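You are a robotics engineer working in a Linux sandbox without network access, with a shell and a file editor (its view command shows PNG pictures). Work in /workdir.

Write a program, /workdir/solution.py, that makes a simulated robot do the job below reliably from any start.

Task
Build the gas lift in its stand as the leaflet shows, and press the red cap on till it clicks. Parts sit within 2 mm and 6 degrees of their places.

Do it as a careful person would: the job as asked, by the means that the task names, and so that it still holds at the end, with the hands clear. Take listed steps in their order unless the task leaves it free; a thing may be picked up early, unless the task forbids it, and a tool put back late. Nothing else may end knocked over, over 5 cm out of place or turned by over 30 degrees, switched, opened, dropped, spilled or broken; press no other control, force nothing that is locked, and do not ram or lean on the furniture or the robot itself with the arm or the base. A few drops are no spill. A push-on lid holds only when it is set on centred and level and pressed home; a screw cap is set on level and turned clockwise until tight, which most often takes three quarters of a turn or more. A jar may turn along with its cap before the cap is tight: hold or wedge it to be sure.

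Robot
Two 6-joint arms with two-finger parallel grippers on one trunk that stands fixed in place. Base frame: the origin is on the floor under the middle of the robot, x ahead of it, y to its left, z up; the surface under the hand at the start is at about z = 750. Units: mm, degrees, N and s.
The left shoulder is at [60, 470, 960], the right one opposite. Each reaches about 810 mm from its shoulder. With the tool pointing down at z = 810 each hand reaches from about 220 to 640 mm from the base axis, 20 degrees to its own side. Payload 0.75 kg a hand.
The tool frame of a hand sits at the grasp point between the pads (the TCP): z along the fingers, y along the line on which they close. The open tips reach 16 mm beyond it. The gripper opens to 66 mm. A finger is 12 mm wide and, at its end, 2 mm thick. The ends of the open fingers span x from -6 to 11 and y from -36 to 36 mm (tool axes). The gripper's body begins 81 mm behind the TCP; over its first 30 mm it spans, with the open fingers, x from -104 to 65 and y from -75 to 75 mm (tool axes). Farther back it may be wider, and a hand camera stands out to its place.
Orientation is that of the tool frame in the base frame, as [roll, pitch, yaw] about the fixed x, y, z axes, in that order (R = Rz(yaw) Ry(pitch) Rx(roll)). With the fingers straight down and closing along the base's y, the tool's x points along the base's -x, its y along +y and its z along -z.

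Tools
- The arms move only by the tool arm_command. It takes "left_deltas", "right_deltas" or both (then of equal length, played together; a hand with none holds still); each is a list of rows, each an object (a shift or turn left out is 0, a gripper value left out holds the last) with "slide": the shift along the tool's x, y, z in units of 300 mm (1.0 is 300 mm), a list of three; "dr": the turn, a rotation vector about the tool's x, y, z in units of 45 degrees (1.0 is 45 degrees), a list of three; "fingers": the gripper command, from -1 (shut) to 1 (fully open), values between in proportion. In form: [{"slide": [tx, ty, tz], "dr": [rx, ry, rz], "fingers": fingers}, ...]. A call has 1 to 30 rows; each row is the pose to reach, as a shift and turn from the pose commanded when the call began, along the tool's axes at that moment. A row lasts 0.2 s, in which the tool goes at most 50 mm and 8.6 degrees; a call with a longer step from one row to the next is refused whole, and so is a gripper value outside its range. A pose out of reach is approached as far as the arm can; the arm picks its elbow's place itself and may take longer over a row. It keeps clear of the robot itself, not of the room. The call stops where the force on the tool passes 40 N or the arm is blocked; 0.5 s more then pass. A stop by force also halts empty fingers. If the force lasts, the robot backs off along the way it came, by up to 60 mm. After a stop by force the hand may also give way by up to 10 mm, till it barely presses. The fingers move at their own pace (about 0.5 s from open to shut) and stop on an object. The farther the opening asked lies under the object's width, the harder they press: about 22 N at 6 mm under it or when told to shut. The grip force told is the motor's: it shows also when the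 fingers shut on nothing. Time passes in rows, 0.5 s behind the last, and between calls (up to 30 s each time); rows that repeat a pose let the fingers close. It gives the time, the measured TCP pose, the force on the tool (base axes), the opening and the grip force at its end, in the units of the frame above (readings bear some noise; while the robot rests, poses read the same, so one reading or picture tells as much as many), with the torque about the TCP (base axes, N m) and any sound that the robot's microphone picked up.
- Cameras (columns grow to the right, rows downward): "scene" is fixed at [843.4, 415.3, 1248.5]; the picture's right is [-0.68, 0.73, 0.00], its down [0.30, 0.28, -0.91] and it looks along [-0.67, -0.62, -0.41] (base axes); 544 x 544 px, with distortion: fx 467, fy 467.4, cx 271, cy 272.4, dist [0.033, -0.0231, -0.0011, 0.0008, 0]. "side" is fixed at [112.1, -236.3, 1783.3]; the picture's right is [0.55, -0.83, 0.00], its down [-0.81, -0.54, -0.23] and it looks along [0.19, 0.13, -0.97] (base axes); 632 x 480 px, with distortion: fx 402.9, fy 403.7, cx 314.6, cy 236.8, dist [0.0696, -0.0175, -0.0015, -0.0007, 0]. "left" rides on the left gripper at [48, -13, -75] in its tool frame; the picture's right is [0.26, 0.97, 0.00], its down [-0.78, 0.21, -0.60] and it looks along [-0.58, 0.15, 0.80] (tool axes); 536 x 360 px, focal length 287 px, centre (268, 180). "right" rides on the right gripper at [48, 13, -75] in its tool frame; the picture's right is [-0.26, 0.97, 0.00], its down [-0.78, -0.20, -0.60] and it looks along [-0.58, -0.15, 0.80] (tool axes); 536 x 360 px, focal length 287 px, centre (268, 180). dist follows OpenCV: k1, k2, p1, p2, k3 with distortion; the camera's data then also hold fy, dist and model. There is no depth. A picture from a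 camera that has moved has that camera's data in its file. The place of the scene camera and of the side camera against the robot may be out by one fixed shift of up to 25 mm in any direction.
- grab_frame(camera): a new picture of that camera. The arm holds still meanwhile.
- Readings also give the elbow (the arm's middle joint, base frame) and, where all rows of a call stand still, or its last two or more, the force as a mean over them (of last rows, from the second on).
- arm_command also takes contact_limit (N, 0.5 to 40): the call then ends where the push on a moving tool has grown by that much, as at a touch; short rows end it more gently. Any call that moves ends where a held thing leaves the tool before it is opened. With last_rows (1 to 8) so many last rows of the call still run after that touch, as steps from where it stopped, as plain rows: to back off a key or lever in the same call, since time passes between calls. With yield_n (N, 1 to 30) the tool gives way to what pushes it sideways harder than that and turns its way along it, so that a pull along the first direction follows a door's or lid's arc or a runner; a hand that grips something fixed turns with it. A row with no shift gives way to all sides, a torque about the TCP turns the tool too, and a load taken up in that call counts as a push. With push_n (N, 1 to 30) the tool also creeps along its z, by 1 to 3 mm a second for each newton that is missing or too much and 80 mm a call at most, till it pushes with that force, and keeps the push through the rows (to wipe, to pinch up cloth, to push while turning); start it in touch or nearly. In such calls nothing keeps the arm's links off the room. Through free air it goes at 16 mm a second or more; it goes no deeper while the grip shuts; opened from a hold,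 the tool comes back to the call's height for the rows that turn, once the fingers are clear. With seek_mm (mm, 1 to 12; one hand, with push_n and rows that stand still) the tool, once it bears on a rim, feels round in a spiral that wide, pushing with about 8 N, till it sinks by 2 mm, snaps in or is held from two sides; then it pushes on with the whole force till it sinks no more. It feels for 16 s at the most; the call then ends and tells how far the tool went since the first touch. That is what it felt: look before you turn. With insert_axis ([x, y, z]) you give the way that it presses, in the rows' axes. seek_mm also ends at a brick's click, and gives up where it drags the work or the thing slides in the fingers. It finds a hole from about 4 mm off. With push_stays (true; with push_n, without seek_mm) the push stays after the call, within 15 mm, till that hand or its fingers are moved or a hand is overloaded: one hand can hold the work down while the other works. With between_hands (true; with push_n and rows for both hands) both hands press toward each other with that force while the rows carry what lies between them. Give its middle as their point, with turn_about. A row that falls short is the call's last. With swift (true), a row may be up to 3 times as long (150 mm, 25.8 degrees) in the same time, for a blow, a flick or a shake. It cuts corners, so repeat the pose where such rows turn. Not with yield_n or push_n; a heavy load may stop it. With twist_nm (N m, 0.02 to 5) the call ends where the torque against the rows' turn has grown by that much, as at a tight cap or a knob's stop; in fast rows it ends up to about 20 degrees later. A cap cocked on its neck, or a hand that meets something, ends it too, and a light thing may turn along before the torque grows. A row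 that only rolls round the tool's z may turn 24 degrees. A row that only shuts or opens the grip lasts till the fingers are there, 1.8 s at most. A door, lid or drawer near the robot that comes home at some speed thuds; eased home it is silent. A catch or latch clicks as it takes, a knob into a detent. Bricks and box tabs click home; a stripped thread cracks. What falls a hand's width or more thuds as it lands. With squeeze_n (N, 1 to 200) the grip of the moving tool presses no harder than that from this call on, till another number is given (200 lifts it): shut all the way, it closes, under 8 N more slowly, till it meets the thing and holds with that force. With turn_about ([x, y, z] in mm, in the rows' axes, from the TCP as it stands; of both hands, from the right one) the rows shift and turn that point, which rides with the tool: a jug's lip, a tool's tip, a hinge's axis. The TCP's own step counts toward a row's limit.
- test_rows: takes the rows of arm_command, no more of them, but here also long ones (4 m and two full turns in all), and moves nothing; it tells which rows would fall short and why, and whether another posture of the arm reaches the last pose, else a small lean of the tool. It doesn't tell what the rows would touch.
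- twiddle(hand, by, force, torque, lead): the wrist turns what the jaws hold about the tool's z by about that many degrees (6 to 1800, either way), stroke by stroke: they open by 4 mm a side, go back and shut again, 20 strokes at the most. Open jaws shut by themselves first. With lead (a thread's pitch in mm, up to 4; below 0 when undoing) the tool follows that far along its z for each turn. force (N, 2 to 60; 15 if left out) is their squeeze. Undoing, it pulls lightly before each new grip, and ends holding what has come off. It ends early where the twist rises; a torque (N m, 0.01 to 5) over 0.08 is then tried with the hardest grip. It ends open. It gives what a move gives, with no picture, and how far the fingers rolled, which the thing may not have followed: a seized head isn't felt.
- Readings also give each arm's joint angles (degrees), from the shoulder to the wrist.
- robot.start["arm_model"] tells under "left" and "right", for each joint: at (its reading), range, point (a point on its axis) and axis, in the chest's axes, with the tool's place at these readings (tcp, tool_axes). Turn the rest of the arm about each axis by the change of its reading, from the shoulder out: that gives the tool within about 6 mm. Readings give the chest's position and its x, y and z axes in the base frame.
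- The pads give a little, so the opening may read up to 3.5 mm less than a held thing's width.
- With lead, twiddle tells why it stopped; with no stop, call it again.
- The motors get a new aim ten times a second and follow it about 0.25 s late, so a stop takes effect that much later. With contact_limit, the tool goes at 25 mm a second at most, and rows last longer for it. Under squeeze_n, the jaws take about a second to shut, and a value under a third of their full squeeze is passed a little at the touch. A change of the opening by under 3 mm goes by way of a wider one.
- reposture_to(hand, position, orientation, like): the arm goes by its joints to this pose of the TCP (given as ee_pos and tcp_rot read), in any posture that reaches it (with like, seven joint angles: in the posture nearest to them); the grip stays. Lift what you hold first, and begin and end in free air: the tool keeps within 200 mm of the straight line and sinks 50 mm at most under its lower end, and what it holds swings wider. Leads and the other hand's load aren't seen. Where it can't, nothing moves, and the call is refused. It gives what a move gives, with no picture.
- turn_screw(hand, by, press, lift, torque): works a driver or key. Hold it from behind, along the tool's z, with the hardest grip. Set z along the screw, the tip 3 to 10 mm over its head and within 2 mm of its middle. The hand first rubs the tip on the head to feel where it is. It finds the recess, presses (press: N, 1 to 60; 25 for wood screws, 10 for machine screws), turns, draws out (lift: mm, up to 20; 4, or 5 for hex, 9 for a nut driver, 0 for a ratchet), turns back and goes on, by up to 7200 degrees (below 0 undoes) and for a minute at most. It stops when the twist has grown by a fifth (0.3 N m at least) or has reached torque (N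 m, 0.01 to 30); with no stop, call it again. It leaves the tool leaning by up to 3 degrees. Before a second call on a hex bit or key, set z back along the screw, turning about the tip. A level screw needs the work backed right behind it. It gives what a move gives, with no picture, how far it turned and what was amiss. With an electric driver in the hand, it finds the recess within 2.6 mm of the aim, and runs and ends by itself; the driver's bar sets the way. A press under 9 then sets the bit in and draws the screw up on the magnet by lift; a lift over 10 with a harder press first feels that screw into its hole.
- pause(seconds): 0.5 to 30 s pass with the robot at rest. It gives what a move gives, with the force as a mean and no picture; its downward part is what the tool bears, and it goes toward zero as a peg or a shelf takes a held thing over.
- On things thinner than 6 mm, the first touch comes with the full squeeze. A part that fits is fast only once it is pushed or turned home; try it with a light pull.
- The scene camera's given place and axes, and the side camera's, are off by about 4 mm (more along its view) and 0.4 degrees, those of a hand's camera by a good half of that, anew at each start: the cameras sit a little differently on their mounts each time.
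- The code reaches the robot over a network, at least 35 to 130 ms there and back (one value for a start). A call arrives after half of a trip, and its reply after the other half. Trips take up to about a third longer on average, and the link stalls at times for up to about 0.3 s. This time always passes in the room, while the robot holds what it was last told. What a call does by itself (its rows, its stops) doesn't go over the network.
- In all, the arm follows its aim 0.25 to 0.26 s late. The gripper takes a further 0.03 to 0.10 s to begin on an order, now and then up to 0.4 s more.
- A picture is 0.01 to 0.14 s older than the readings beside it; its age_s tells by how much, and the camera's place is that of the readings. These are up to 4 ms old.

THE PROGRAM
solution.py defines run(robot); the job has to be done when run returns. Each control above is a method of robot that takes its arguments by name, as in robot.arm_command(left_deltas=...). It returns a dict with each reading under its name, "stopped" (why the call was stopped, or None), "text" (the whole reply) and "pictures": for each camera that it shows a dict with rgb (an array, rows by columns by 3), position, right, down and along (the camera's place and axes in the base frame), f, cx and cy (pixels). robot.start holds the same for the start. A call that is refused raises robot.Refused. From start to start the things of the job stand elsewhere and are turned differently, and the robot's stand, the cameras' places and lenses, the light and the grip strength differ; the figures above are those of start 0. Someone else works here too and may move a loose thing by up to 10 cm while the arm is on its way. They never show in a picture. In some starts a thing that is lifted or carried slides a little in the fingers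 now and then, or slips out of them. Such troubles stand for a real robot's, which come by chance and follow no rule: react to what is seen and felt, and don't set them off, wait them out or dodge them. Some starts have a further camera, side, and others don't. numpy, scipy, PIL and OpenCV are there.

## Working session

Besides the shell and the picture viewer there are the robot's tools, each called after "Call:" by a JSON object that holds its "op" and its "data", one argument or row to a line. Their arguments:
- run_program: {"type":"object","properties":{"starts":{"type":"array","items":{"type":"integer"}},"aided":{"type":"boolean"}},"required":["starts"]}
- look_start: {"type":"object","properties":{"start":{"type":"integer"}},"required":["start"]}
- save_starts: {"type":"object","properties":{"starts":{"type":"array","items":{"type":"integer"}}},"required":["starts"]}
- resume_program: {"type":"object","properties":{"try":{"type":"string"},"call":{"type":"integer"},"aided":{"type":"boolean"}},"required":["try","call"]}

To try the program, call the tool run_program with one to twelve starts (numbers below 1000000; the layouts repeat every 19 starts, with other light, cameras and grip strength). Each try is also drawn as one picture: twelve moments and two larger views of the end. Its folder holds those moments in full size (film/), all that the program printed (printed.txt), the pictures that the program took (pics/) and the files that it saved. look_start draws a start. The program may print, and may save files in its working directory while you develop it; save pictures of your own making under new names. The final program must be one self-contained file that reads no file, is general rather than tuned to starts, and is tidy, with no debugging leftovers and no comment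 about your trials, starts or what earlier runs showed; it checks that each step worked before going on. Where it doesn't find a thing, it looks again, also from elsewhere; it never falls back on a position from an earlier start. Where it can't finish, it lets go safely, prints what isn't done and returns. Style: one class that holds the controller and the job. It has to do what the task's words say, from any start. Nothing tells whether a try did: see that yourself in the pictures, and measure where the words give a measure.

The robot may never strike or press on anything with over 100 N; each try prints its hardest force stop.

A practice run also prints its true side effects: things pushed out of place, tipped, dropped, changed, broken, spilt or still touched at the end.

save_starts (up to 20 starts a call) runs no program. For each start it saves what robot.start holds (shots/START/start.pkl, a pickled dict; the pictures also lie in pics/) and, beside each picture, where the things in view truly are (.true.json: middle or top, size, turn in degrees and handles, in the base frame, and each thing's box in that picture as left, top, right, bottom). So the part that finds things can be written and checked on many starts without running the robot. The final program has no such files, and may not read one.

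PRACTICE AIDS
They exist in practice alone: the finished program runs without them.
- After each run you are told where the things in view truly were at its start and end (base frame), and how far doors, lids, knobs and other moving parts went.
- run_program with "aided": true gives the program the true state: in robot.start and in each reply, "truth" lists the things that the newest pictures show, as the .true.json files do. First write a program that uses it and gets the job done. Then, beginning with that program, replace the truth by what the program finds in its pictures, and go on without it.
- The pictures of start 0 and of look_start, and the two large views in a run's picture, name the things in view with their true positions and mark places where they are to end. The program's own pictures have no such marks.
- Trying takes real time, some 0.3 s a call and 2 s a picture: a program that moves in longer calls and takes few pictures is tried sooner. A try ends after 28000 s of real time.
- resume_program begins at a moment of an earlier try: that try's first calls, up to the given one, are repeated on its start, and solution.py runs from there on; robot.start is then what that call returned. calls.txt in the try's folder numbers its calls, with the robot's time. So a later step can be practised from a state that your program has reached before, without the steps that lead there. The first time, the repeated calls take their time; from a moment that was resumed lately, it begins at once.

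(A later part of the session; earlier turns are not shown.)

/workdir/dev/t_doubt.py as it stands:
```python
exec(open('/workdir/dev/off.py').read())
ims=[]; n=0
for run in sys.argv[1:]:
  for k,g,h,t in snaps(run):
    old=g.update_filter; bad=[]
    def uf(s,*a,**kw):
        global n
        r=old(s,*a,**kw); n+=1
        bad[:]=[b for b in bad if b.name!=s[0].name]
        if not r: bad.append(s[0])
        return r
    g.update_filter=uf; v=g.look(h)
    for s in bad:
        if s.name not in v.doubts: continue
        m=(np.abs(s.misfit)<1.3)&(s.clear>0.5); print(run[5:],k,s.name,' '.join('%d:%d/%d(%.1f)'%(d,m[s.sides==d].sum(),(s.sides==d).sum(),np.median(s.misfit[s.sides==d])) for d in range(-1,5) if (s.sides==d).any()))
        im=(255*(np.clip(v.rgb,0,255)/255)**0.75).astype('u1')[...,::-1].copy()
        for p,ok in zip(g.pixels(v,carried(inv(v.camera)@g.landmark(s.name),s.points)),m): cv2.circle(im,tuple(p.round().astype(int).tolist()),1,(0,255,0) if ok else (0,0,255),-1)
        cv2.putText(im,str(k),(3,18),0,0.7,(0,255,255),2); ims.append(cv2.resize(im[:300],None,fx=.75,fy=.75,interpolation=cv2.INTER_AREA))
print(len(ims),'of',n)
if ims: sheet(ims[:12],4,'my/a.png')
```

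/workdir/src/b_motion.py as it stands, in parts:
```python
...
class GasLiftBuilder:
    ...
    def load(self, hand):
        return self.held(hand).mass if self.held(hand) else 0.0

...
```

```bash
cd /workdir && (python dev/t_doubt.py runs/015_start2 runs/015_start13 '[0.5, 0.5, 0.5, 0.1, 0.1, 0.1]=>[1.2,1.2,1.2,0.3,0.3,0.3]' > /tmp/a) & cd /workdir; python dev/t_doubt.py runs/015_start2 runs/015_start13 '        names = sorted(self.found=>        self.loosen("stand",3); self.loosen("board",3); names = sorted(self.found'; wait; cat /tmp/a; python - <<'E'
import pickle
for run in('015_start2','015_start13'):
  L=pickle.load(open(f'/workdir/runs/{run}/log.pkl','rb')); last={}; k=0
  for n,kw,r in L:
    if n=='grab_frame':
        for t in r['truth']:
            if t['name'] in('gas lift stand','gas lift parts board'):
                v=(*t['centre'][:2],t['yaw'])
                if last.get(t['name'])!=v: print(k,t['name'][-5:],v,end='; ')
                last[t['name']]=v
        k+=1
  print()
E
```

```text
015_start2 18 stand 0:34/39(0.1) 1:0/12(1.7) 3:4/11(-1.3) 4:31/31(0.2)
015_start2 21 stand 0:24/52(0.4) 2:1/16(1.6) 3:28/31(-0.1) 4:0/11(-1.8)
015_start2 39 stand 0:24/42(1.1) 2:18/18(0.3) 3:0/12(1.5) 4:20/20(0.6)
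015_start2 67 stand -1:36/48(0.3) 0:24/40(0.7) 1:9/31(1.9) 2:13/18(-0.4) 4:0/12(2.3)
015_start2 68 stand -1:45/48(0.3) 0:5/9(0.0) 3:19/19(0.2) 4:1/20(2.2)
015_start2 74 stand -1:48/72(0.5) 0:20/25(0.3) 1:11/13(1.1) 3:18/18(0.0) 4:0/17(1.9)
015_start2 82 stand -1:63/96(0.1) 0:2/11(2.3) 1:1/1(0.2) 3:10/10(0.5) 4:0/28(2.5)
015_start2 95 stand -1:4/7(-0.2) 0:23/34(0.4) 1:4/7(0.2) 2:0/17(3.3)
015_start2 96 stand 0:17/21(0.1) 2:1/12(3.9)
015_start2 115 stand 0:1/9(2.1) 1:6/31(-1.6) 2:27/27(-0.0) 4:0/1(-2.1)
015_start2 127 stand 0:14/18(0.1) 1:25/25(0.7) 3:29/29(0.4) 4:0/15(3.1)
015_start13 59 stand -1:61/82(0.1) 0:9/16(0.8) 1:15/15(0.0) 2:11/12(0.3) 3:0/11(1.7) 4:19/22(0.1)
12 of 279
015_start2 18 stand 0:34/39(0.1) 1:0/12(1.7) 3:3/11(-1.4) 4:31/31(0.2)
015_start2 21 stand 0:23/52(0.6) 2:6/16(1.2) 3:27/31(-0.4) 4:2/11(-1.4)
015_start2 74 stand -1:43/72(0.4) 0:20/25(0.5) 1:13/13(1.0) 3:18/18(0.0) 4:0/17(1.9)
015_start2 87 stand 0:21/23(-0.0) 1:0/5(2.4) 3:0/13(-3.7) 4:0/22(-3.1)
015_start2 95 stand -1:4/7(-0.2) 0:23/34(0.4) 1:4/7(0.2) 2:0/17(3.2)
015_start2 96 stand 0:17/21(0.0) 2:0/12(3.8)
015_start2 115 stand 0:1/9(2.0) 1:7/31(-1.8) 2:27/27(-0.0) 4:0/1(-1.9)
015_start2 125 board 2:0/12(2.6) 3:44/45(0.1)
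015_start2 126 board 1:2/2(-0.0) 2:0/13(2.4) 3:46/48(0.1)
015_start2 127 stand 0:10/18(1.2) 1:25/25(0.4) 3:29/29(0.4) 4:0/15(1.5)
015_start2 128 board 1:66/66(-0.0) 2:0/31(1.9) 3:2/2(0.0) 4:36/39(-0.1)
015_start13 23 stand 0:60/60(-0.0) 1:24/24(0.1) 2:29/29(0.7) 3:20/20(0.4) 4:0/25(-1.6)
015_start13 24 stand 0:17/22(0.2) 1:6/6(-0.1) 2:22/22(0.6) 3:15/15(0.4) 4:0/8(-2.0)
015_start13 30 board 1:0/1(-4.3) 2:0/30(-2.9) 3:0/3(3.1)
015_start13 31 board 2:0/29(-2.7) 3:0/3(2.8)
015_start13 32 board 1:0/3(-2.0) 2:1/31(-2.8) 3:5/5(0.7)
015_start13 58 stand -1:58/79(0.1) 0:11/13(0.3) 1:25/25(0.2) 2:11/13(1.1) 3:16/16(0.4) 4:0/24(-2.6)
015_start13 59 stand -1:60/82(-0.0) 0:14/16(0.2) 1:15/15(0.1) 2:1/12(1.5) 3:3/11(1.4) 4:0/22(-2.9)
015_start13 68 board 1:46/46(0.0) 2:0/18(2.0)
015_start13 69 board 1:42/42(0.0) 2:0/17(2.2)
20 of 279
0 stand (298.0, 247.0, 36.0); 1 board (337.0, -12.0, -95.0); 25 board (336.0, -12.0, -95.0); 71 board (335.0, -11.0, -95.0); 78 board (335.0, -10.0, -96.0); 
0 stand (363.0, -4.0, 174.0); 3 board (337.0, -228.0, -89.0); 53 board (337.0, -229.0, -89.0); 
```

```bash
cd /workdir && ls && wc -l src/*.py dev/*.py && cat src/a_head.py
```

```text
build.py
dev
ls_starts.py
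mont.py
my
pics
runs
shots
solution.py
src
src_v1
start0
   368 src/a_head.py
   295 src/b_motion.py
   238 src/c_vision.py
   202 src/d_parts.py
    99 src/e_plan.py
   183 src/f_job.py
     7 dev/an1.py
    41 dev/an2.py
     9 dev/an3.py
    34 dev/cal_test.py
     8 dev/calls.py
     5 dev/e10.py
    24 dev/e11.py
    14 dev/e12.py
    14 dev/e13.py
     7 dev/e14.py
     8 dev/ed.py
    34 dev/exp2.py
    38 dev/exp3.py
    44 dev/exp4.py
    42 dev/geo1.py
    23 dev/geo2.py
    63 dev/geo3.py
    35 dev/harness.py
    82 dev/kin.py
    66 dev/off.py
    14 dev/replay.py
    99 dev/sfm.py
    18 dev/show.py
    46 dev/spy.py
     9 dev/t1.py
    11 dev/t2.py
    12 dev/t_ball.py
    10 dev/t_cal.py
    20 dev/t_doubt.py
    21 dev/t_find.py
    14 dev/t_mount.py
    21 dev/t_plan.py
  2278 total
"""Build the gas lift in its stand and press the red cap on.

The arms' readings are off by degrees, so each arm is calibrated on the spot: its hand camera
follows the edges of the stand and of the parts board, and a Kalman filter learns the arm's
errors from them. Parts are found by matching their outlines to the pictures, on the table and
again in the fingers. A planner picks hand and grasp, and sets a part down on the way where it
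has to be turned upright or passed to the other hand. Units: mm, degrees, N.
"""
import itertools
from types import SimpleNamespace

import cv2
import numpy as np
from scipy.spatial.transform import Rotation

inv, norm = np.linalg.inv, np.linalg.norm

# The robot.
HANDS = ("left", "right")
SIDE = {"left": 1.0, "right": -1.0}
UPPER_ARM, ELBOW_BEND, FOREARM, HAND_LENGTH = 305.85, 11.227, 300.0, 199.7
JOINT_MIN = np.array([-110.0, -60.0, 31.0, -120.0, 18.0, -165.0])
JOINT_MAX = np.array([110.0, 64.0, 160.0, 120.0, 118.0, 165.0])
JOINT_RESERVE = np.array([9.0, 4.0, 8.0, 20.0, 6.0, 10.0])  # beyond the planned range, for corrections
PARKED = np.array([0.0, -15.0, 90.0, 0.0, 95.0, 0.0])
FRICTION = np.array([0.2, 0.6, 0.45, 0.15, 0.15, 0.35])  # degrees a joint trails its command
SAG = np.array([0.0, 0.135, 0.15, 0.4, 0.4, 0.0])  # degrees a joint gives per N m
OPEN, FINGER_ROOM = 66.0, 13.0
COMFORT = np.array([10.0, 10.0, 25.0, 40.0, 20.0, 20.0])
FINGERTIP = np.array([3.2, 0.0, 16.2])  # midway between the tips, in the tool frame
# Sections of a finger from its tip back: z, x from, x to, inner and outer y beyond the opening.
FINGER = np.array([[16.26, -1.65, 8.09, 0.0, 2.06], [-44.0, -23.43, 20.16, 6.05, 28.57],
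                   [-58.0, -29.0, 32.0, 7.0, 36.0], [-72.0, -30.0, 24.0, 7.0, 40.0]])

# The filter's state: per arm the errors below (with their spread), then the landmarks' places.
ARM_SPREAD = np.concatenate([
    [1.5, 1.5, 1.5, 3.0, 3.0, 3.0], [0.25] * 12, [0.0, 0.06, 0.1, 0.3, 0.3, 0.0],
    [6.0, 6.0, 8.0, 0.8, 0.8, 0.1], [1.0] * 5,
    [0.5, 0.5, 0.5, 0.1, 0.1, 0.1], [2.0, 2.0, 3.0, 0.25, 0.25, 0.25]])
ZERO, SINE, COSINE, FLEX = slice(0, 6), slice(6, 12), slice(12, 18), slice(18, 24)
FOOT, LENGTHS, LOCAL, MOUNT = slice(24, 30), slice(30, 35), slice(35, 41), slice(41, 47)
STATE = {"left": np.arange(47), "right": np.arange(47, 94),
         "board": np.arange(94, 97), "stand": np.arange(97, 100)}

# The things. Round ones are stacks of (radius, bottom, top); bores are (radius, height, facing).
TABLE, PLATE = 750.0, 762.0
LANDMARKS = {"board": ("wood", (80.0, 135.0)), "stand": ("blue", (65.0, 65.0))}
BOSS_RADIUS, BOSS_BORE, BOSS_HEIGHT = 25.0, 14.35, 30.0
SOCKET = (40.0, 90.0)
PEGS = ((-45.0, 35.0), (-45.0, -30.0), (-45.0, -95.0))
PEG_SEAT = 8.0
TABLE_EDGE = 150.0  # the table reaches at least this far from the middle of the board toward the robot
BOARD_POSTS = ([(*SOCKET, 22.0, 20.0), (40.0, 0.0, 14.0, 11.0), (40.0, -90.0, 4.0, 10.0),
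                (-45.0, 100.0, 6.0, 11.0)] + [(*peg, 8.0, 8.0) for peg in PEGS]
               + [(*peg, 4.0, 16.0) for peg in PEGS])  # x, y, radius, height
# hold: height of the grasp and how far the tips reach past it; pitch: the hand's steepest, best
# and steepest lean at the stand; drop: from how high over its seat the part is let slide home.
SHAPES = {
    "cylinder": dict(colour=None, mass=0.3, hold=(98, 10), pitch=(-40, 0, 10), drop=0, bevel=1.5,
                     steps=[(14, 0, 110), (6, 110, 150), (4, 150, 177)], bores=[]),
    "buffer": dict(colour="orange", mass=0, hold=(10, 6), pitch=(-50, 10, 50), drop=0, bevel=0.3,
                   steps=[(13, 0, 16)], bores=[(6.35, 16, 1), (6.35, 0, -1)]),
    "washer": dict(colour="steel", mass=0, hold=(1, 4.5), pitch=(-50, 10, 50), drop=8, bevel=0.25,
                   steps=[(13, 0, 2)], bores=[(4.45, 2, 1), (4.45, 0, -1)]),
    "cage": dict(colour="steel", mass=0, hold=(2.5, 5.5), pitch=(-50, 10, 50), drop=8, bevel=0.15,
                 steps=[(13, 0.9, 4.1)], bores=[(4.45, 4.1, 1), (4.45, 0.9, -1)]),
    "tube": dict(colour="dark", mass=0.2, hold=(106, 10), pitch=(-30, -5, 20), drop=0, bevel=0.3,
                 steps=[(25, 0, 126)], bores=[(4.8, 126, 1), (18, 0, -1)]),
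    "cap": dict(colour="red", mass=0, hold=(11, 6), pitch=(-30, 0, 30), drop=0, bevel=0,
                steps=[(11, 0, 17)], bores=[(4.5, 0, -1)]),
}
ROD_TIP, BALLS, BALL_CIRCLE = 183.0, 8, 9.3
# Where a part is tried when it is held up: mm toward the hand's camera, and sideways.
FEELING = ((0, 0), (0, 0), (-2.5, 0), (2.5, 0), (0, 2), (0, -2), (-5, 0), (5, 0), (-2.5, 2.5), (2.5, -2.5),
           (-2.5, -2.5), (2.5, 2.5), (-7.5, 0), (7.5, 0))
# The leaflet's steps: name, shape and the height of the part's underside over the stand's plate.
LEAFLET = (("gas cylinder", "cylinder", 4.0), ("rubber buffer", "buffer", 114.0),
           ("lower washer", "washer", 154.0), ("ball cage", "cage", 156.0),
           ("upper washer", "washer", 161.0), ("outer tube", "tube", 42.0),
           ("red cap", "cap", 168.0))


def shift(x=0.0, y=0.0, z=0.0):
    """A translation as a 4 x 4 pose; like all pose helpers it also works on arrays."""
    offset = np.stack(np.broadcast_arrays(x, y, z), -1)
    pose = np.broadcast_to(np.eye(4), offset.shape[:-1] + (4, 4)).copy()
    pose[..., :3, 3] = offset
    return pose


def at(point):
    return shift(*np.moveaxis(np.asarray(point, float), -1, 0))


def turn(axis, degrees):
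    angle = np.radians(degrees)
    i, j = {"x": (1, 2), "y": (2, 0), "z": (0, 1)}[axis]
    pose = np.broadcast_to(np.eye(4), np.shape(angle) + (4, 4)).copy()
    pose[..., i, i] = pose[..., j, j] = np.cos(angle)
    pose[..., j, i], pose[..., i, j] = np.sin(angle), -np.sin(angle)
    return pose


def nudge(step):
    """The pose of a shift and a rotation vector, given as six numbers."""
    pose = at(step[..., :3])
    pose[..., :3, :3] = Rotation.from_rotvec(step[..., 3:], degrees=True).as_matrix()
    return pose


def rotation_vector(pose):
    return Rotation.from_matrix(pose[..., :3, :3]).as_rotvec(degrees=True)


def carried(pose, points):
    """Points (rows) of a frame, expressed in that frame's parent."""
    return points @ np.swapaxes(pose[..., :3, :3], -1, -2) + pose[..., None, :3, 3]


def tilt_of(pose):
    return np.degrees(np.arccos(np.clip(pose[..., 2, 2], -1, 1)))


def grid(*ranges):
    """Every combination of the values, as one flat array per range."""
    return [axis.ravel() for axis in np.meshgrid(*ranges, indexing="ij")]


def arm_frames(hand, joints, lengths=np.zeros(5), foot=np.eye(4)):
    """Poses of shoulder, elbow, wrist and tool."""
    q, extra = np.moveaxis(joints, -1, 0), np.moveaxis(lengths, -1, 0)
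    shoulder = shift(60, 470 * SIDE[hand], 960) @ foot @ turn("z", q[0])
    elbow = (shoulder @ turn("y", q[1] + ELBOW_BEND) @ shift(z=UPPER_ARM + extra[0])
             @ turn("y", q[2] - ELBOW_BEND - 90))
    wrist = elbow @ shift(FOREARM + extra[1]) @ turn("x", q[3])
    tool = (wrist @ turn("y", q[4] + 90) @ turn("z", q[5])
            @ shift(extra[2], extra[3], HAND_LENGTH + extra[4]))
    return shoulder, elbow, wrist, tool


def gravity_torques(hand, joints, load=0.0):
    """Rough torque (N m) that the links and a held load (kg) put on each joint."""
    shoulder, elbow, wrist, tool = arm_frames(hand, joints)
    masses = ((elbow, 1.0), (wrist, 0.95), (tool, 0.36 + load))
    torques = np.zeros(np.shape(joints))
    for joint, frame, axis, first in ((1, shoulder, 1, 0), (2, elbow, 1, 1), (3, wrist, 0, 2),
                                      (4, wrist, 1, 2)):
        lever = sum(kg * (body[..., :2, 3] - frame[..., :2, 3]) for body, kg in masses[first:])
        torques[..., joint] = 0.00981 * (lever[..., 0] * frame[..., 1, axis]
                                         - lever[..., 1] * frame[..., 0, axis])
    return torques


def joint_errors(hand, joints, errors, load=0.0):
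    angle = np.radians(joints)
    return (errors[..., ZERO] + errors[..., SINE] * np.sin(angle) + errors[..., COSINE]
            * np.cos(angle) + errors[..., FLEX] * gravity_torques(hand, joints, load))


def true_frames(hand, joints, errors, load=0.0):
    """Where the links truly are at these readings, given the arm's errors."""
    true_joints = joints + joint_errors(hand, joints, errors, load)
    *links, tool = arm_frames(hand, true_joints, errors[..., LENGTHS], nudge(errors[..., FOOT]))
    return (*links, tool @ nudge(errors[..., LOCAL]))


def solve_joints(hand, tool, errors, load=0.0):
    """The readings at which the tool truly has this pose, and whether the arm can take them."""
    extra = errors[LENGTHS]
    upper, fore = UPPER_ARM + extra[0], FOREARM + extra[1]
    wrist = (inv(shift(60, 470 * SIDE[hand], 960) @ nudge(errors[FOOT])) @ tool
             @ inv(at(extra[2:] + (0, 0, HAND_LENGTH)) @ nudge(errors[LOCAL])))
    x, y, z = np.moveaxis(wrist[..., :3, 3], -1, 0)
    span = np.clip(norm(wrist[..., :3, 3], axis=-1), 20, upper + fore - 0.01)
    heading, rise = np.degrees(np.arctan2(y, x)), np.degrees(np.arctan2(z, np.hypot(x, y)))
    lean = 90 - ELBOW_BEND - rise - np.degrees(
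        np.arccos((upper ** 2 + span ** 2 - fore ** 2) / (2 * upper * span)))
    dip = np.degrees(np.arccos((fore ** 2 + span ** 2 - upper ** 2) / (2 * fore * span))) - rise
    rest = turn("y", -dip) @ turn("z", -heading) @ wrist @ turn("y", -90)
    true_joints = np.stack([
        heading, lean, dip + 90 - lean,
        np.degrees(np.arctan2(rest[..., 1, 0], -rest[..., 2, 0])),
        np.degrees(np.arccos(np.clip(rest[..., 0, 0], -1, 1))),
        np.degrees(np.arctan2(rest[..., 0, 1], rest[..., 0, 2]))], -1)
    joints = true_joints - joint_errors(hand, true_joints - errors[ZERO], errors, load)
    return joints, np.all((joints > JOINT_MIN) & (joints < JOINT_MAX), -1)


def within_reserve(joints):
    return np.all((joints > JOINT_MIN - JOINT_RESERVE) & (joints < JOINT_MAX + JOINT_RESERVE))


def joint_line(hand, start, end, millimetres, degrees):
    """Postures on a line up to end, so close that the tool's steps stay within the limits."""
    for count in itertools.count(2):
        path = np.linspace(start, end, count)
        tools = arm_frames(hand, path)[3]
        steps = inv(tools[:-1]) @ tools[1:]
        if (norm(steps[:, :3, 3], axis=1).max() < millimetres and np.abs(path[1] - start).max() < 14
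                and norm(rotation_vector(steps), axis=1).max() < degrees):
            return list(path[1:])


def camera_mount(hand, errors):
    """Pose of a hand's camera (x right, y down, z along) in its tool frame."""
    right = np.array([0.2562 * SIDE[hand], 0.9666, 0.0])
    along = np.array([-0.5767, 0.15286 * SIDE[hand], 0.80253])
    mount = shift(48.0, -12.7 * SIDE[hand], -75.0)
    mount[:3, :3] = np.column_stack([right, np.cross(along, right), along])
    return mount @ nudge(errors[..., MOUNT])


def box(pose, half_sizes, name="room"):
    return SimpleNamespace(inverse=inv(pose), half=np.array(half_sizes, float), name=name)


def drum(pose, radius, bottom, top, name):
    return box(pose @ shift(z=(bottom + top) / 2), (radius, (top - bottom) / 2), name)


def distance_to(solids, points):
    """Distance from each point to the nearest box or drum; negative inside."""
    flat = points.reshape(-1, 3).T
    nearest = np.full(flat.shape[1], np.inf)
    for solid in solids:
        local = solid.inverse[:3, :3] @ flat + solid.inverse[:3, 3:]
        if len(solid.half) == 2:
            local = np.stack([np.sqrt(local[0] ** 2 + local[1] ** 2), local[2]])
        beyond = np.abs(local) - solid.half[:, None]
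        outside = np.sqrt((np.maximum(beyond, 0) ** 2).sum(0))
        nearest = np.minimum(nearest, outside + np.minimum(beyond.max(0), 0))
    return nearest.reshape(points.shape[:-1])


def hidden_by(solids, eye, points):
    """Whether the line from the eye to each point runs through a box or drum, not just along its skin."""
    hidden = np.zeros(len(points), bool)
    for solid in solids:
        start, half = carried(solid.inverse, eye[None]), solid.half - 0.4
        ray = carried(solid.inverse, points) - start + 1e-9
        middle, leeway = -start / ray, half[[0, -2, -1]] / np.abs(ray)
        if len(half) == 2:
            length = norm(ray[:, :2], axis=1, keepdims=True)
            middle[:, :2] = -ray[:, :2] @ start[:, :2].T / length ** 2
            inside = half[0] ** 2 - ((start + middle * ray)[:, :2] ** 2).sum(1, keepdims=True)
            leeway[:, :2] = np.sqrt(np.maximum(inside, 0)) / length
        hidden |= (middle - leeway).max(1, initial=0) < (middle + leeway).min(1, initial=0.99)
    return hidden


def finger_corners(sections, opening, side):
    return np.array([(x, side * (opening / 2 + y), z)
                     for z, *rest in sections for x in rest[:2] for y in rest[2:]])


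def hand_balls(hand, opening):
    """Balls (x, y, z, radius) that fill out the fingers, the gripper, its camera and the wrist."""
    balls = [(x, y, -96, 21) for x in (-12, 12) for y in (-58, -29, 0, 29, 58)]
    balls += [(55, -13 * SIDE[hand], -84, 16), (-60, 0, -135, 28), (-90, 0, -122, 28),
              (0, 0, -135, 40), (0, 0, -170, 40)]
    for z in (15, 8, 0, -10, -22, -36, -52, -68):
        back, front, inner, outer = (np.interp(-z, -FINGER[:, 0], row) for row in FINGER.T[1:])
        radius = (outer - inner) / 2
        balls += [(x, side * (opening / 2 + inner + radius), z, radius) for side in (-1, 1)
                  for x in np.linspace(back + 0.7 * radius, front - 0.7 * radius, 3)]
    return np.array(balls)


def part_balls(part):
    """Balls that fill out a part: along its axis where it is long, round its ends elsewhere."""
    balls = []
    for radius, bottom, top in part.steps:
        balls += [(0, 0, z, radius) for z in np.arange(bottom + radius, top - radius, 12)]
        balls += [((radius - 1) * np.cos(angle), (radius - 1) * np.sin(angle), z, 1)
                  for angle in np.arange(8) * np.pi / 4 for z in {bottom + 1, top - 1}]
    return np.array(balls)


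def colour_masks(rgb):
    red, green, blue = cv2.split(cv2.GaussianBlur(rgb, (0, 0), 1.0) + 4)
    high, low = np.maximum.reduce([red, green, blue]), np.minimum.reduce([red, green, blue])
    warmth = (green - blue) / np.maximum(red - blue, 1)
    vivid = (red > 40) & (blue < 0.6 * red) & (green < 0.7 * red)
    burnt_out = (red > 245) & (blue < 0.85 * red)
    return {"blue": (blue > 1.2 * red + 8) & (green > red + 5),
            "wood": (red > 1.12 * blue + 12) & (red > 70) & (warmth > 0.45) & (warmth < 1.2) & ~vivid,
            "red": (vivid | burnt_out) & (warmth < 0.17) & (warmth > -0.25),
            "orange": (vivid & (warmth < 0.55) | burnt_out) & (warmth > 0.17),
            "dark": (high < 200) & (high - low < 0.25 * high + 12),
            "steel": (high > 60) & (high - low < 0.3 * high)}


def directed_edges(rgb):
    """For eight directions, thin edges marked 0 to 100 by how far they stand out of the grain."""
    x, y = np.meshgrid(np.arange(-7.0, 8), np.arange(-7.0, 8))
    slopes, ridges = [], []
    for cos, sin in turn("z", np.arange(8) * 22.5)[:, :2, 0]:
        across, along = cos * x + sin * y, cos * y - sin * x
        kernel = across * np.exp(-across ** 2 / 1.8 - along ** 2 / 16)
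        slope = norm(cv2.filter2D(rgb, -1, kernel / np.abs(kernel).sum()), axis=2)
        beside = [cv2.warpAffine(slope, np.array([[1, 0, way * cos], [0, 1, way * sin]]), slope.shape[::-1])
                  for way in (-1, 1)]
        slopes.append(slope)
        ridges.append(slope >= np.maximum(*beside))
    slopes = np.array(slopes)
    grain = np.exp(cv2.blur(np.log(slopes.mean(0) + 0.1), (81, 81)))
    grain = np.minimum(grain, 1.3 * np.median(slopes[:, :120:3, ::3].mean(0)) + 0.1)
    clear = np.clip((slopes / grain - 2) / 2.5, 0, 1) * ridges * (slopes > 0.7 * slopes.max(0))
    return (100 * clear).astype(np.uint8)


def round_outline(part, eye, count):
    """Edge points of a round thing seen from eye (in its frame), with tangents and weights."""
    flat = np.maximum(np.hypot(eye[..., 0], eye[..., 1]), 1e-3)[..., None]
    bearing, height = np.arctan2(eye[..., 1], eye[..., 0])[..., None], eye[..., 2:]
    points, tangents, weights = [], [], []

    def add(radius, angle, z, upright, weight):
        angle, z, weight = np.broadcast_arrays(bearing + angle, z, weight)
        cos, sin = np.cos(angle), np.sin(angle)
        points.append(np.stack([radius * cos, radius * sin, z], -1))
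        tangents.append(np.stack([0 * z, 0 * z, 0 * z + 1] if upright else [-sin, cos, 0 * z], -1))
        weights.append(weight.astype(float))

    around = (np.arange(count) + 0.5) * 2 * np.pi / count
    for index, (radius, bottom, top) in enumerate(part.steps):
        front = flat * np.cos(around) > radius
        if index == 0:
            add(radius, around, bottom, False, front | (height < bottom))
            add(radius - part.bevel, around, top, False, front | (height > top))
        else:
            add(radius, around[::2], bottom, False, front[..., ::2] & (height > bottom))
        marks = int(count * (top - bottom) / (6.3 * part.radius))
        levels = bottom + (np.arange(marks) + 0.5) * (top - bottom) / max(marks, 1)
        for side in (-1, 1):
            add(radius, side * np.arccos(np.minimum(radius / flat, 1)), levels, True, flat > radius)
    for radius, z, facing in part.bores:
        add(radius, around[::2], z, False, facing * (height - z) > 0.2 * flat)
    return np.concatenate(points, -2), np.concatenate(tangents, -2), np.concatenate(weights, -1)


def plate_outline(half, with_boss):
    """Points round a plate's top face, their tangents and their side (1 to 4; 0 on the boss)."""
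    rows = []
    for quarter in range(4):
        outward, along = turn("z", 90 * quarter)[:3, :2].T
        reach, length = half[quarter % 2], half[1 - quarter % 2]
        rows += [(*(reach * outward + mark * along), *along, quarter + 1)
                 for mark in np.arange(4 - length, length - 3, 4.0)]
    for radius, angle in zip(*grid((BOSS_RADIUS, BOSS_BORE) * with_boss, np.arange(0, 360, 12))):
        outward, along = turn("z", angle)[:3, :2].T
        rows.append((*(radius * outward + (0, 0, BOSS_HEIGHT)), *along, 0))
    rows = np.array(rows)
    return rows[:, :3], rows[:, 3:6], rows[:, 6]


def finger_outline(opening):
    """Silhouette points of the open fingers in the tool frame, with tangents."""
    points, tangents = [], []
    for side in (-1, 1):
        corner = finger_corners(FINGER[:2], opening, side)
        for start, end, count in ((4, 0, 24), (0, 2, 6), (3, 7, 24)):
            along = corner[end] - corner[start]
            points.append(corner[start] + np.linspace(0.15, 0.85, count)[:, None] * along)
            tangents.append(np.tile(side * along / norm(along), (count, 1)))
    return np.concatenate(points), np.concatenate(tangents)
```

```bash
cd /workdir && cat src/b_motion.py
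```

```text
class Trouble(Exception):
    """A step that didn't work."""


class GasLiftBuilder:
    """The controller and the job."""

    def __init__(self, robot):
        self.robot = robot
        self.random = np.random.default_rng(0)
        self.covariance = np.diag(np.concatenate([ARM_SPREAD, ARM_SPREAD, [30, 30, 8] * 2]) ** 2)
        self.state = np.zeros(len(self.covariance))
        self.found, self.mounted, self.adrift = set(), set(), set(HANDS)
        self.views = []
        # A part's pose is kept relative to its carrier: a hand, a landmark or the table.
        self.parts = [SimpleNamespace(name=name, kind=kind, seat=seat, carrier=None, local=None,
                                      fitted=False, doubts=0, **SHAPES[kind]) for name, kind, seat in LEAFLET]
        for part in self.parts:
            part.radius, part.height = part.steps[0][0], part.steps[0][1] + part.steps[-1][2]
        self.bench, self.troubled = None, True
        self.reply, self.joints = None, {}
        self.read(robot.start)
        self.command, self.wanted, self.faded_at = (dict(self.joints) for _ in range(3))
        self.lean, self.trim = ({hand: np.zeros(6) for hand in HANDS} for _ in range(2))

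    # ---------------------------------------------------------------- readings and motion

    def read(self, reply):
        self.reply = reply
        for hand in HANDS:
            roll, pitch, yaw = reply[hand + "_tcp_rot"]
            tool = at(reply[hand + "_ee_pos"]) @ turn("z", yaw) @ turn("y", pitch) @ turn("x", roll)
            self.joints[hand] = solve_joints(hand, tool, 0 * ARM_SPREAD)[0]

    def opening(self, hand):
        return self.reply[hand + "_gripper_width"]

    def bearing(self, hand):
        """The upward force on a hand."""
        return self.reply.get(hand + "_mean force", self.reply[hand + "_force"])[2]

    def held(self, hand):
        return next((part for part in self.parts if part.carrier == hand), None)

    def load(self, hand):
        return self.held(hand).mass if self.held(hand) else 0.0

    def tool(self, hand):
        """Where the tool truly is."""
        return true_frames(hand, self.joints[hand], self.errors(hand), self.load(hand))[3]

    def reach(self, hand, tool):
        return solve_joints(hand, tool, self.errors(hand), self.load(hand))

    def drive(self, hand, commands, opening=None, **options):
        """Send joint commands as rows; gives the reason if the robot stopped on the way."""
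        path = [self.command[hand]]
        for command in commands:
            path += joint_line(hand, path[-1], command, 48, 8.5)
        grip = {} if opening is None else {"fingers": 2 * min(opening, OPEN) / OPEN - 1}
        for first in range(1, len(path), 30):
            piece = np.array(path[first:first + 30])
            steps = inv(arm_frames(hand, self.command[hand])[3]) @ arm_frames(hand, piece)[3]
            rows = [{"slide": (step[:3, 3] / 300).tolist(),
                     "dr": (rotation_vector(step) / 45).tolist(), **grip} for step in steps]
            self.read(self.robot.arm_command(**{hand + "_deltas": rows}, **options))
            self.command[hand] = piece[-1]
            if self.reply["stopped"] or "push_n" in options:
                self.command[hand] = self.wanted[hand] = self.joints[hand]
                self.adrift.add(hand)
                break
        part = self.held(hand)
        if part and self.opening(hand) < 2 * part.steps[-1][0] - 5:
            part.carrier = None
            raise Trouble(f"the {part.name} slipped out of the fingers")
        return self.reply["stopped"]

    def stay(self, hand, opening=None, rows=3, **options):
        return self.drive(hand, [self.command[hand]] * rows, opening, **options)

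    def anchor_command(self, hand):
        """In free air, make the robot's commanded pose the one that rows are reckoned from."""
        tool = arm_frames(hand, self.command[hand])[3]
        angles = Rotation.from_matrix(tool[:3, :3]).as_euler("xyz", degrees=True)
        try:
            self.read(self.robot.reposture_to(hand=hand, position=tool[:3, 3].tolist(),
                                              orientation=angles.tolist(),
                                              like=list(self.reply[hand + "_joint angles"])))
            self.adrift.discard(hand)
        except self.robot.Refused:
            pass

    def follow(self, hand, path, opening=None, **options):
        """Take the joints along a path, with commands that allow for their sag and friction."""
        commands = []
        for joints in [*path, path[-1]]:
            self.lean[hand] = np.clip(self.lean[hand] + (joints - self.wanted[hand]) / 0.15, -1, 1)
            self.wanted[hand] = joints
            commands.append(joints + self.trim[hand] + FRICTION * self.lean[hand]
                            - SAG * gravity_torques(hand, joints, self.load(hand)))
        return self.drive(hand, commands, opening, **options)

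    def tool_line(self, hand, start, end, pace):
        """Joint angles that take the tool straight from one pose to another."""
        step = np.concatenate([(end - start)[:3, 3], rotation_vector(end @ inv(start))])
        shares = np.linspace(0, 1, int(norm(step) / pace) + 2)[1:, None]
        centre = at(start[:3, 3])
        path, _ = self.reach(hand, centre @ nudge(shares * step) @ inv(centre) @ start)
        if not within_reserve(path):
            raise Trouble(f"the {hand} arm can't reach far enough")
        return list(path)

    def aim(self, hand):
        """Where the tool was last meant to be."""
        return true_frames(hand, self.wanted[hand], self.errors(hand), self.load(hand))[3]

    def steer(self, hand, tool, pace=10, opening=None, **options):
        return self.follow(hand, self.tool_line(hand, self.aim(hand), tool, pace), opening, **options)

    def settle(self, hand, tool, tolerance):
        """Come down to a pose again and again till the tool is there; False if something is in the way."""
        above = at(12 * self.way_out(tool)) @ tool
        for gain in (0.9, 0.6, 0.5, 0.4, 0.4, 0):
            down = np.array(self.tool_line(hand, above, tool, 3))
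            swing = np.where(down[0] - down[-1] > -0.1, 0.4, -0.4) * (np.abs(down[0] - down[-1]) < 0.4)
            down += np.linspace(1, 0, len(down))[:, None] * swing
            there = self.tool_line(hand, self.aim(hand), above, 15)
            stopped = self.follow(hand, [*there, down[0], *down])
            off = (self.tool(hand) - tool)[:3, 3]
            if stopped or self.bearing(hand) > 9 and off[2] > 1.5:
                return False
            if norm(off * (1, 1, 0.4)) < tolerance:
                break
            self.trim[hand] = np.clip(self.trim[hand] + gain * (self.wanted[hand] - self.joints[hand]), -2, 2)
        return True

    def sink(self, hand, tool, start, end):
        """Lower the hand over a pose in short steps; gives the height where it is held up, if it is."""
        forces = [self.bearing(hand)]
        for height in np.linspace(start, end, int((start - end) / 4) + 2)[1:]:
            stopped = self.steer(hand, at(height * self.way_out(tool)) @ tool, 4)
            forces.append(self.bearing(hand))
            reached = (self.tool(hand) - tool)[:3, 3] @ self.way_out(tool)
            if stopped or forces[-1] - np.median(forces[-7:-1]) > 3 or reached - height > 7:
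                return reached
        return None

    def ease(self, hand):
        """Take the push off a hand that bears on something."""
        lag = (self.tool(hand) - self.aim(hand))[2, 3]
        self.steer(hand, shift(z=np.clip(lag, 0, self.bearing(hand))) @ self.aim(hand))

    def withdraw(self, hand, distance):
        """Draw the hand up out of its work, as far as the arm allows."""
        aim = self.aim(hand)
        lifts = np.linspace(0, distance, int(distance / 10) + 2)[:, None] * self.way_out(aim)
        path = self.reach(hand, at(lifts) @ aim)[0]
        self.follow(hand, [path[0], *itertools.takewhile(within_reserve, path[1:])])

    def travel(self, hand, goal, opening=None):
        """Go through free air to these joint angles."""
        stops, path = self.route(hand, self.joints[hand], goal, opening), []
        for start, end in zip(stops, stops[1:]):
            leg = joint_line(hand, start, end, *((25, 6) if self.held(hand) else (40, 8)))
            path += [(start + leg[0]) / 2, *leg[:-1], ([start, *leg][-2] + 2 * end) / 3, end]
        self.trim[hand] = np.zeros(6)
        if self.follow(hand, path, opening):
            raise Trouble(f"the {hand} arm was stopped on its way: {self.reply['stopped']}")
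        if hand in self.adrift or np.abs(self.joints[hand] - goal).max() > 3:
            self.anchor_command(hand)

    def park(self, hand):
        if np.abs(self.joints[hand] - PARKED).max() > 5:
            self.travel(hand, PARKED)

    # ---------------------------------------------------------------- the room and ways through it

    def pose_of(self, part):
        return self.frame_of(part.carrier) @ part.local

    def frame_of(self, carrier):
        if carrier in HANDS:
            return self.tool(carrier)
        return self.landmark(carrier) if carrier in LANDMARKS else np.eye(4)

    def carrier_at(self, pose):
        """The plate that a part at this pose rests on, or else the table."""
        under = [name for name in self.found
                 if np.all(np.abs((inv(self.landmark(name)) @ pose)[:2, 3]) < LANDMARKS[name][1])]
        return under[0] if under else "table"

    def note(self, part, pose, carrier=None):
        part.carrier = carrier or self.carrier_at(pose)
        part.local = inv(self.frame_of(part.carrier)) @ pose

    def solids(self, held=False, without=()):
        """Boxes and drums for everything that is, or may be, in the way."""
        solids = [box(shift(400, 0, TABLE - 50), (900, 900, 50), "table"),
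                  box(shift(0, 0, TABLE), (172, 900, 82), "platform"), drum(shift(0, 0, 0), 60, 0, 2000, "room")]
        solids += [drum(shift(60, 470 * side), 90, 0, 990, "room") for side in (-1, 1)]
        if "board" in self.found:
            board = self.landmark("board")
            solids.append(box(board @ shift(z=-6), (*LANDMARKS["board"][1], 6), "board"))
            solids += [drum(board @ shift(x, y), radius, 0, top, "post")
                       for x, y, radius, top in BOARD_POSTS]
        if self.bench is not None:  # behind the parts: the seat, the leaflet on it, the mechanism
            solids += [box(self.bench @ shift(416, 220, 0), (300, 260, 70)),
                       box(self.bench @ shift(205, 175, 70) @ turn("y", 30) @ shift(100, 0, 155), (100, 240, 160)),
                       box(self.bench @ shift(570, -300, 0), (300, 300, 500))]
        elif not held:
            solids.append(box(shift(860, 0, TABLE), (300, 900, 360)))
        if "stand" in self.found:
            stand = self.landmark("stand")
            solids += [box(stand @ shift(z=-6), (*LANDMARKS["stand"][1], 6), "stand"),
                       drum(stand, BOSS_RADIUS, 0, BOSS_HEIGHT, "boss")]
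        for part in self.parts:
            if part.carrier and (held or part.carrier not in HANDS):
                solids += [drum(self.pose_of(part), *step, part.name) for step in part.steps]
        unseen = len(self.found) < 2 or any(part.height > 100 and not part.carrier for part in self.parts)
        if unseen and not held:
            solids.append(box(shift(0, 0, 0), (2000, 2000, TABLE + 200)))
        return [solid for solid in solids if solid.name not in without]

    def clearance(self, hand, joints, solids, opening=OPEN, part=None):
        """Least distance of forearm, hand and a held part from the solids, for each posture."""
        _, elbow, wrist, tool = true_frames(hand, joints, self.errors(hand))
        balls = hand_balls(hand, opening)
        shares = np.linspace(0, 1, 6)[:, None]
        centres = [carried(tool, balls[:, :3]),
                   elbow[..., None, :3, 3] * shares + wrist[..., None, :3, 3] * (1 - shares)]
        radii = [balls[:, 3], np.full(6, 40)]
        if part:
            balls = part_balls(part)
            centres.append(carried(tool @ part.local, balls[:, :3]))
            radii.append(balls[:, 3])
        return (distance_to(solids, np.concatenate(centres, -2)) - np.concatenate(radii)).min(-1)

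    def route(self, hand, start, goal, opening):
        """Postures from start to goal between which the arm can swing without a touch."""
        solids, burden = self.solids(), (opening or self.opening(hand), self.held(hand))
        ends = np.array([start, goal])
        room = self.clearance(hand, ends, solids, *burden)
        tools = true_frames(hand, ends, self.errors(hand))[3]

        def is_free(one, other):
            path = np.linspace(one, other, int(np.abs(other - one) @ (0.7, 0.7, 0.5, 0.25, 0.25, 0.1)) + 2)
            places = true_frames(hand, path, self.errors(hand))[3][:, None, :3, 3]
            needed = (room - 1.5 + 0.15 * norm(places - tools[:, :3, 3], axis=-1)).min(1)
            return np.all(self.clearance(hand, path, solids, *burden) > np.minimum(needed, 25))

        if is_free(start, goal):
            return [start, goal]
        for attempt in range(150):
            spread = min(3.0 * attempt, 90)
            offsets = self.random.uniform((-spread, -spread, 20), (spread / 2, spread, 60 + 2.5 * spread), (2, 3))
            vias, valid = self.reach(hand, at(offsets) @ tools)
            vias[~valid] = ends[~valid] - self.random.uniform(0, 30, (1, 1)) * (0, 1, 0, 0, 0, 0)
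            stops = [start, *vias, goal]
            if attempt % 3 == 2:
                stops.insert(2, np.where((1, 0, 0, 1, 1, 1), vias.mean(0), PARKED))
            if all(is_free(*leg) for leg in zip(stops, stops[1:])):
                return stops
        raise Trouble(f"there is no free way for the {hand} arm")

    def viewpoints(self, hand, target, distance):
        """Postures in free air from which the hand's camera sees a point from about that far."""
        heading, tilt, roll, far = self.random.uniform(
            (-180, 0, -180, 0.85 * distance), (180, 60, 180, 1.25 * distance), (1500, 4)).T
        tools = turn("z", heading) @ turn("y", 180 - tilt) @ turn("z", roll)
        mount = camera_mount(hand, self.errors(hand))
        sight = (tools @ mount)[:, :3, :3] @ (0, -0.15, 0.99)
        eyes = target - far[:, None] * sight
        tools[:, :3, 3] = eyes - tools[:, :3, :3] @ mount[:3, 3]
        joints, valid = self.reach(hand, tools)
        valid &= (sight[:, 2] < -0.55) & (joints[:, 4] > 25) & (np.abs(joints[:, 3]) < 70)
        joints, eyes = joints[valid], eyes[valid]
        rays = target + np.linspace(35 / distance, 1, 20)[:, None, None] * (eyes - target)
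        good = ((self.clearance(hand, joints, self.solids()) > 30)
                & (distance_to(self.solids(held=True), rays).min(0) > 5))
        return joints[good], eyes[good]

    def look_at(self, hand, target, distance, side=(0, 0, 0)):
        """Picture a point from a posture unlike the hand's last ones, if possible from one side."""
        joints, eyes = self.viewpoints(hand, np.array(target, float), distance)
        if not len(joints):
            return None
        earlier = [view.joints for view in self.views if view.hand == hand][-8:] + [self.joints[hand]]
        apart = norm((joints[:, None] - earlier) * (2, 2, 2, 1, 1, 0.7), axis=-1)
        facing = (eyes - target) @ side / norm(eyes - target, axis=1)
        merit = np.minimum(apart.min(1), 80) - 0.3 * apart[:, -1] + 400 * facing
        self.park(HANDS[hand == "left"])
        self.travel(hand, joints[merit.argmax()], None if self.held(hand) else OPEN)
        return self.look(hand)
```

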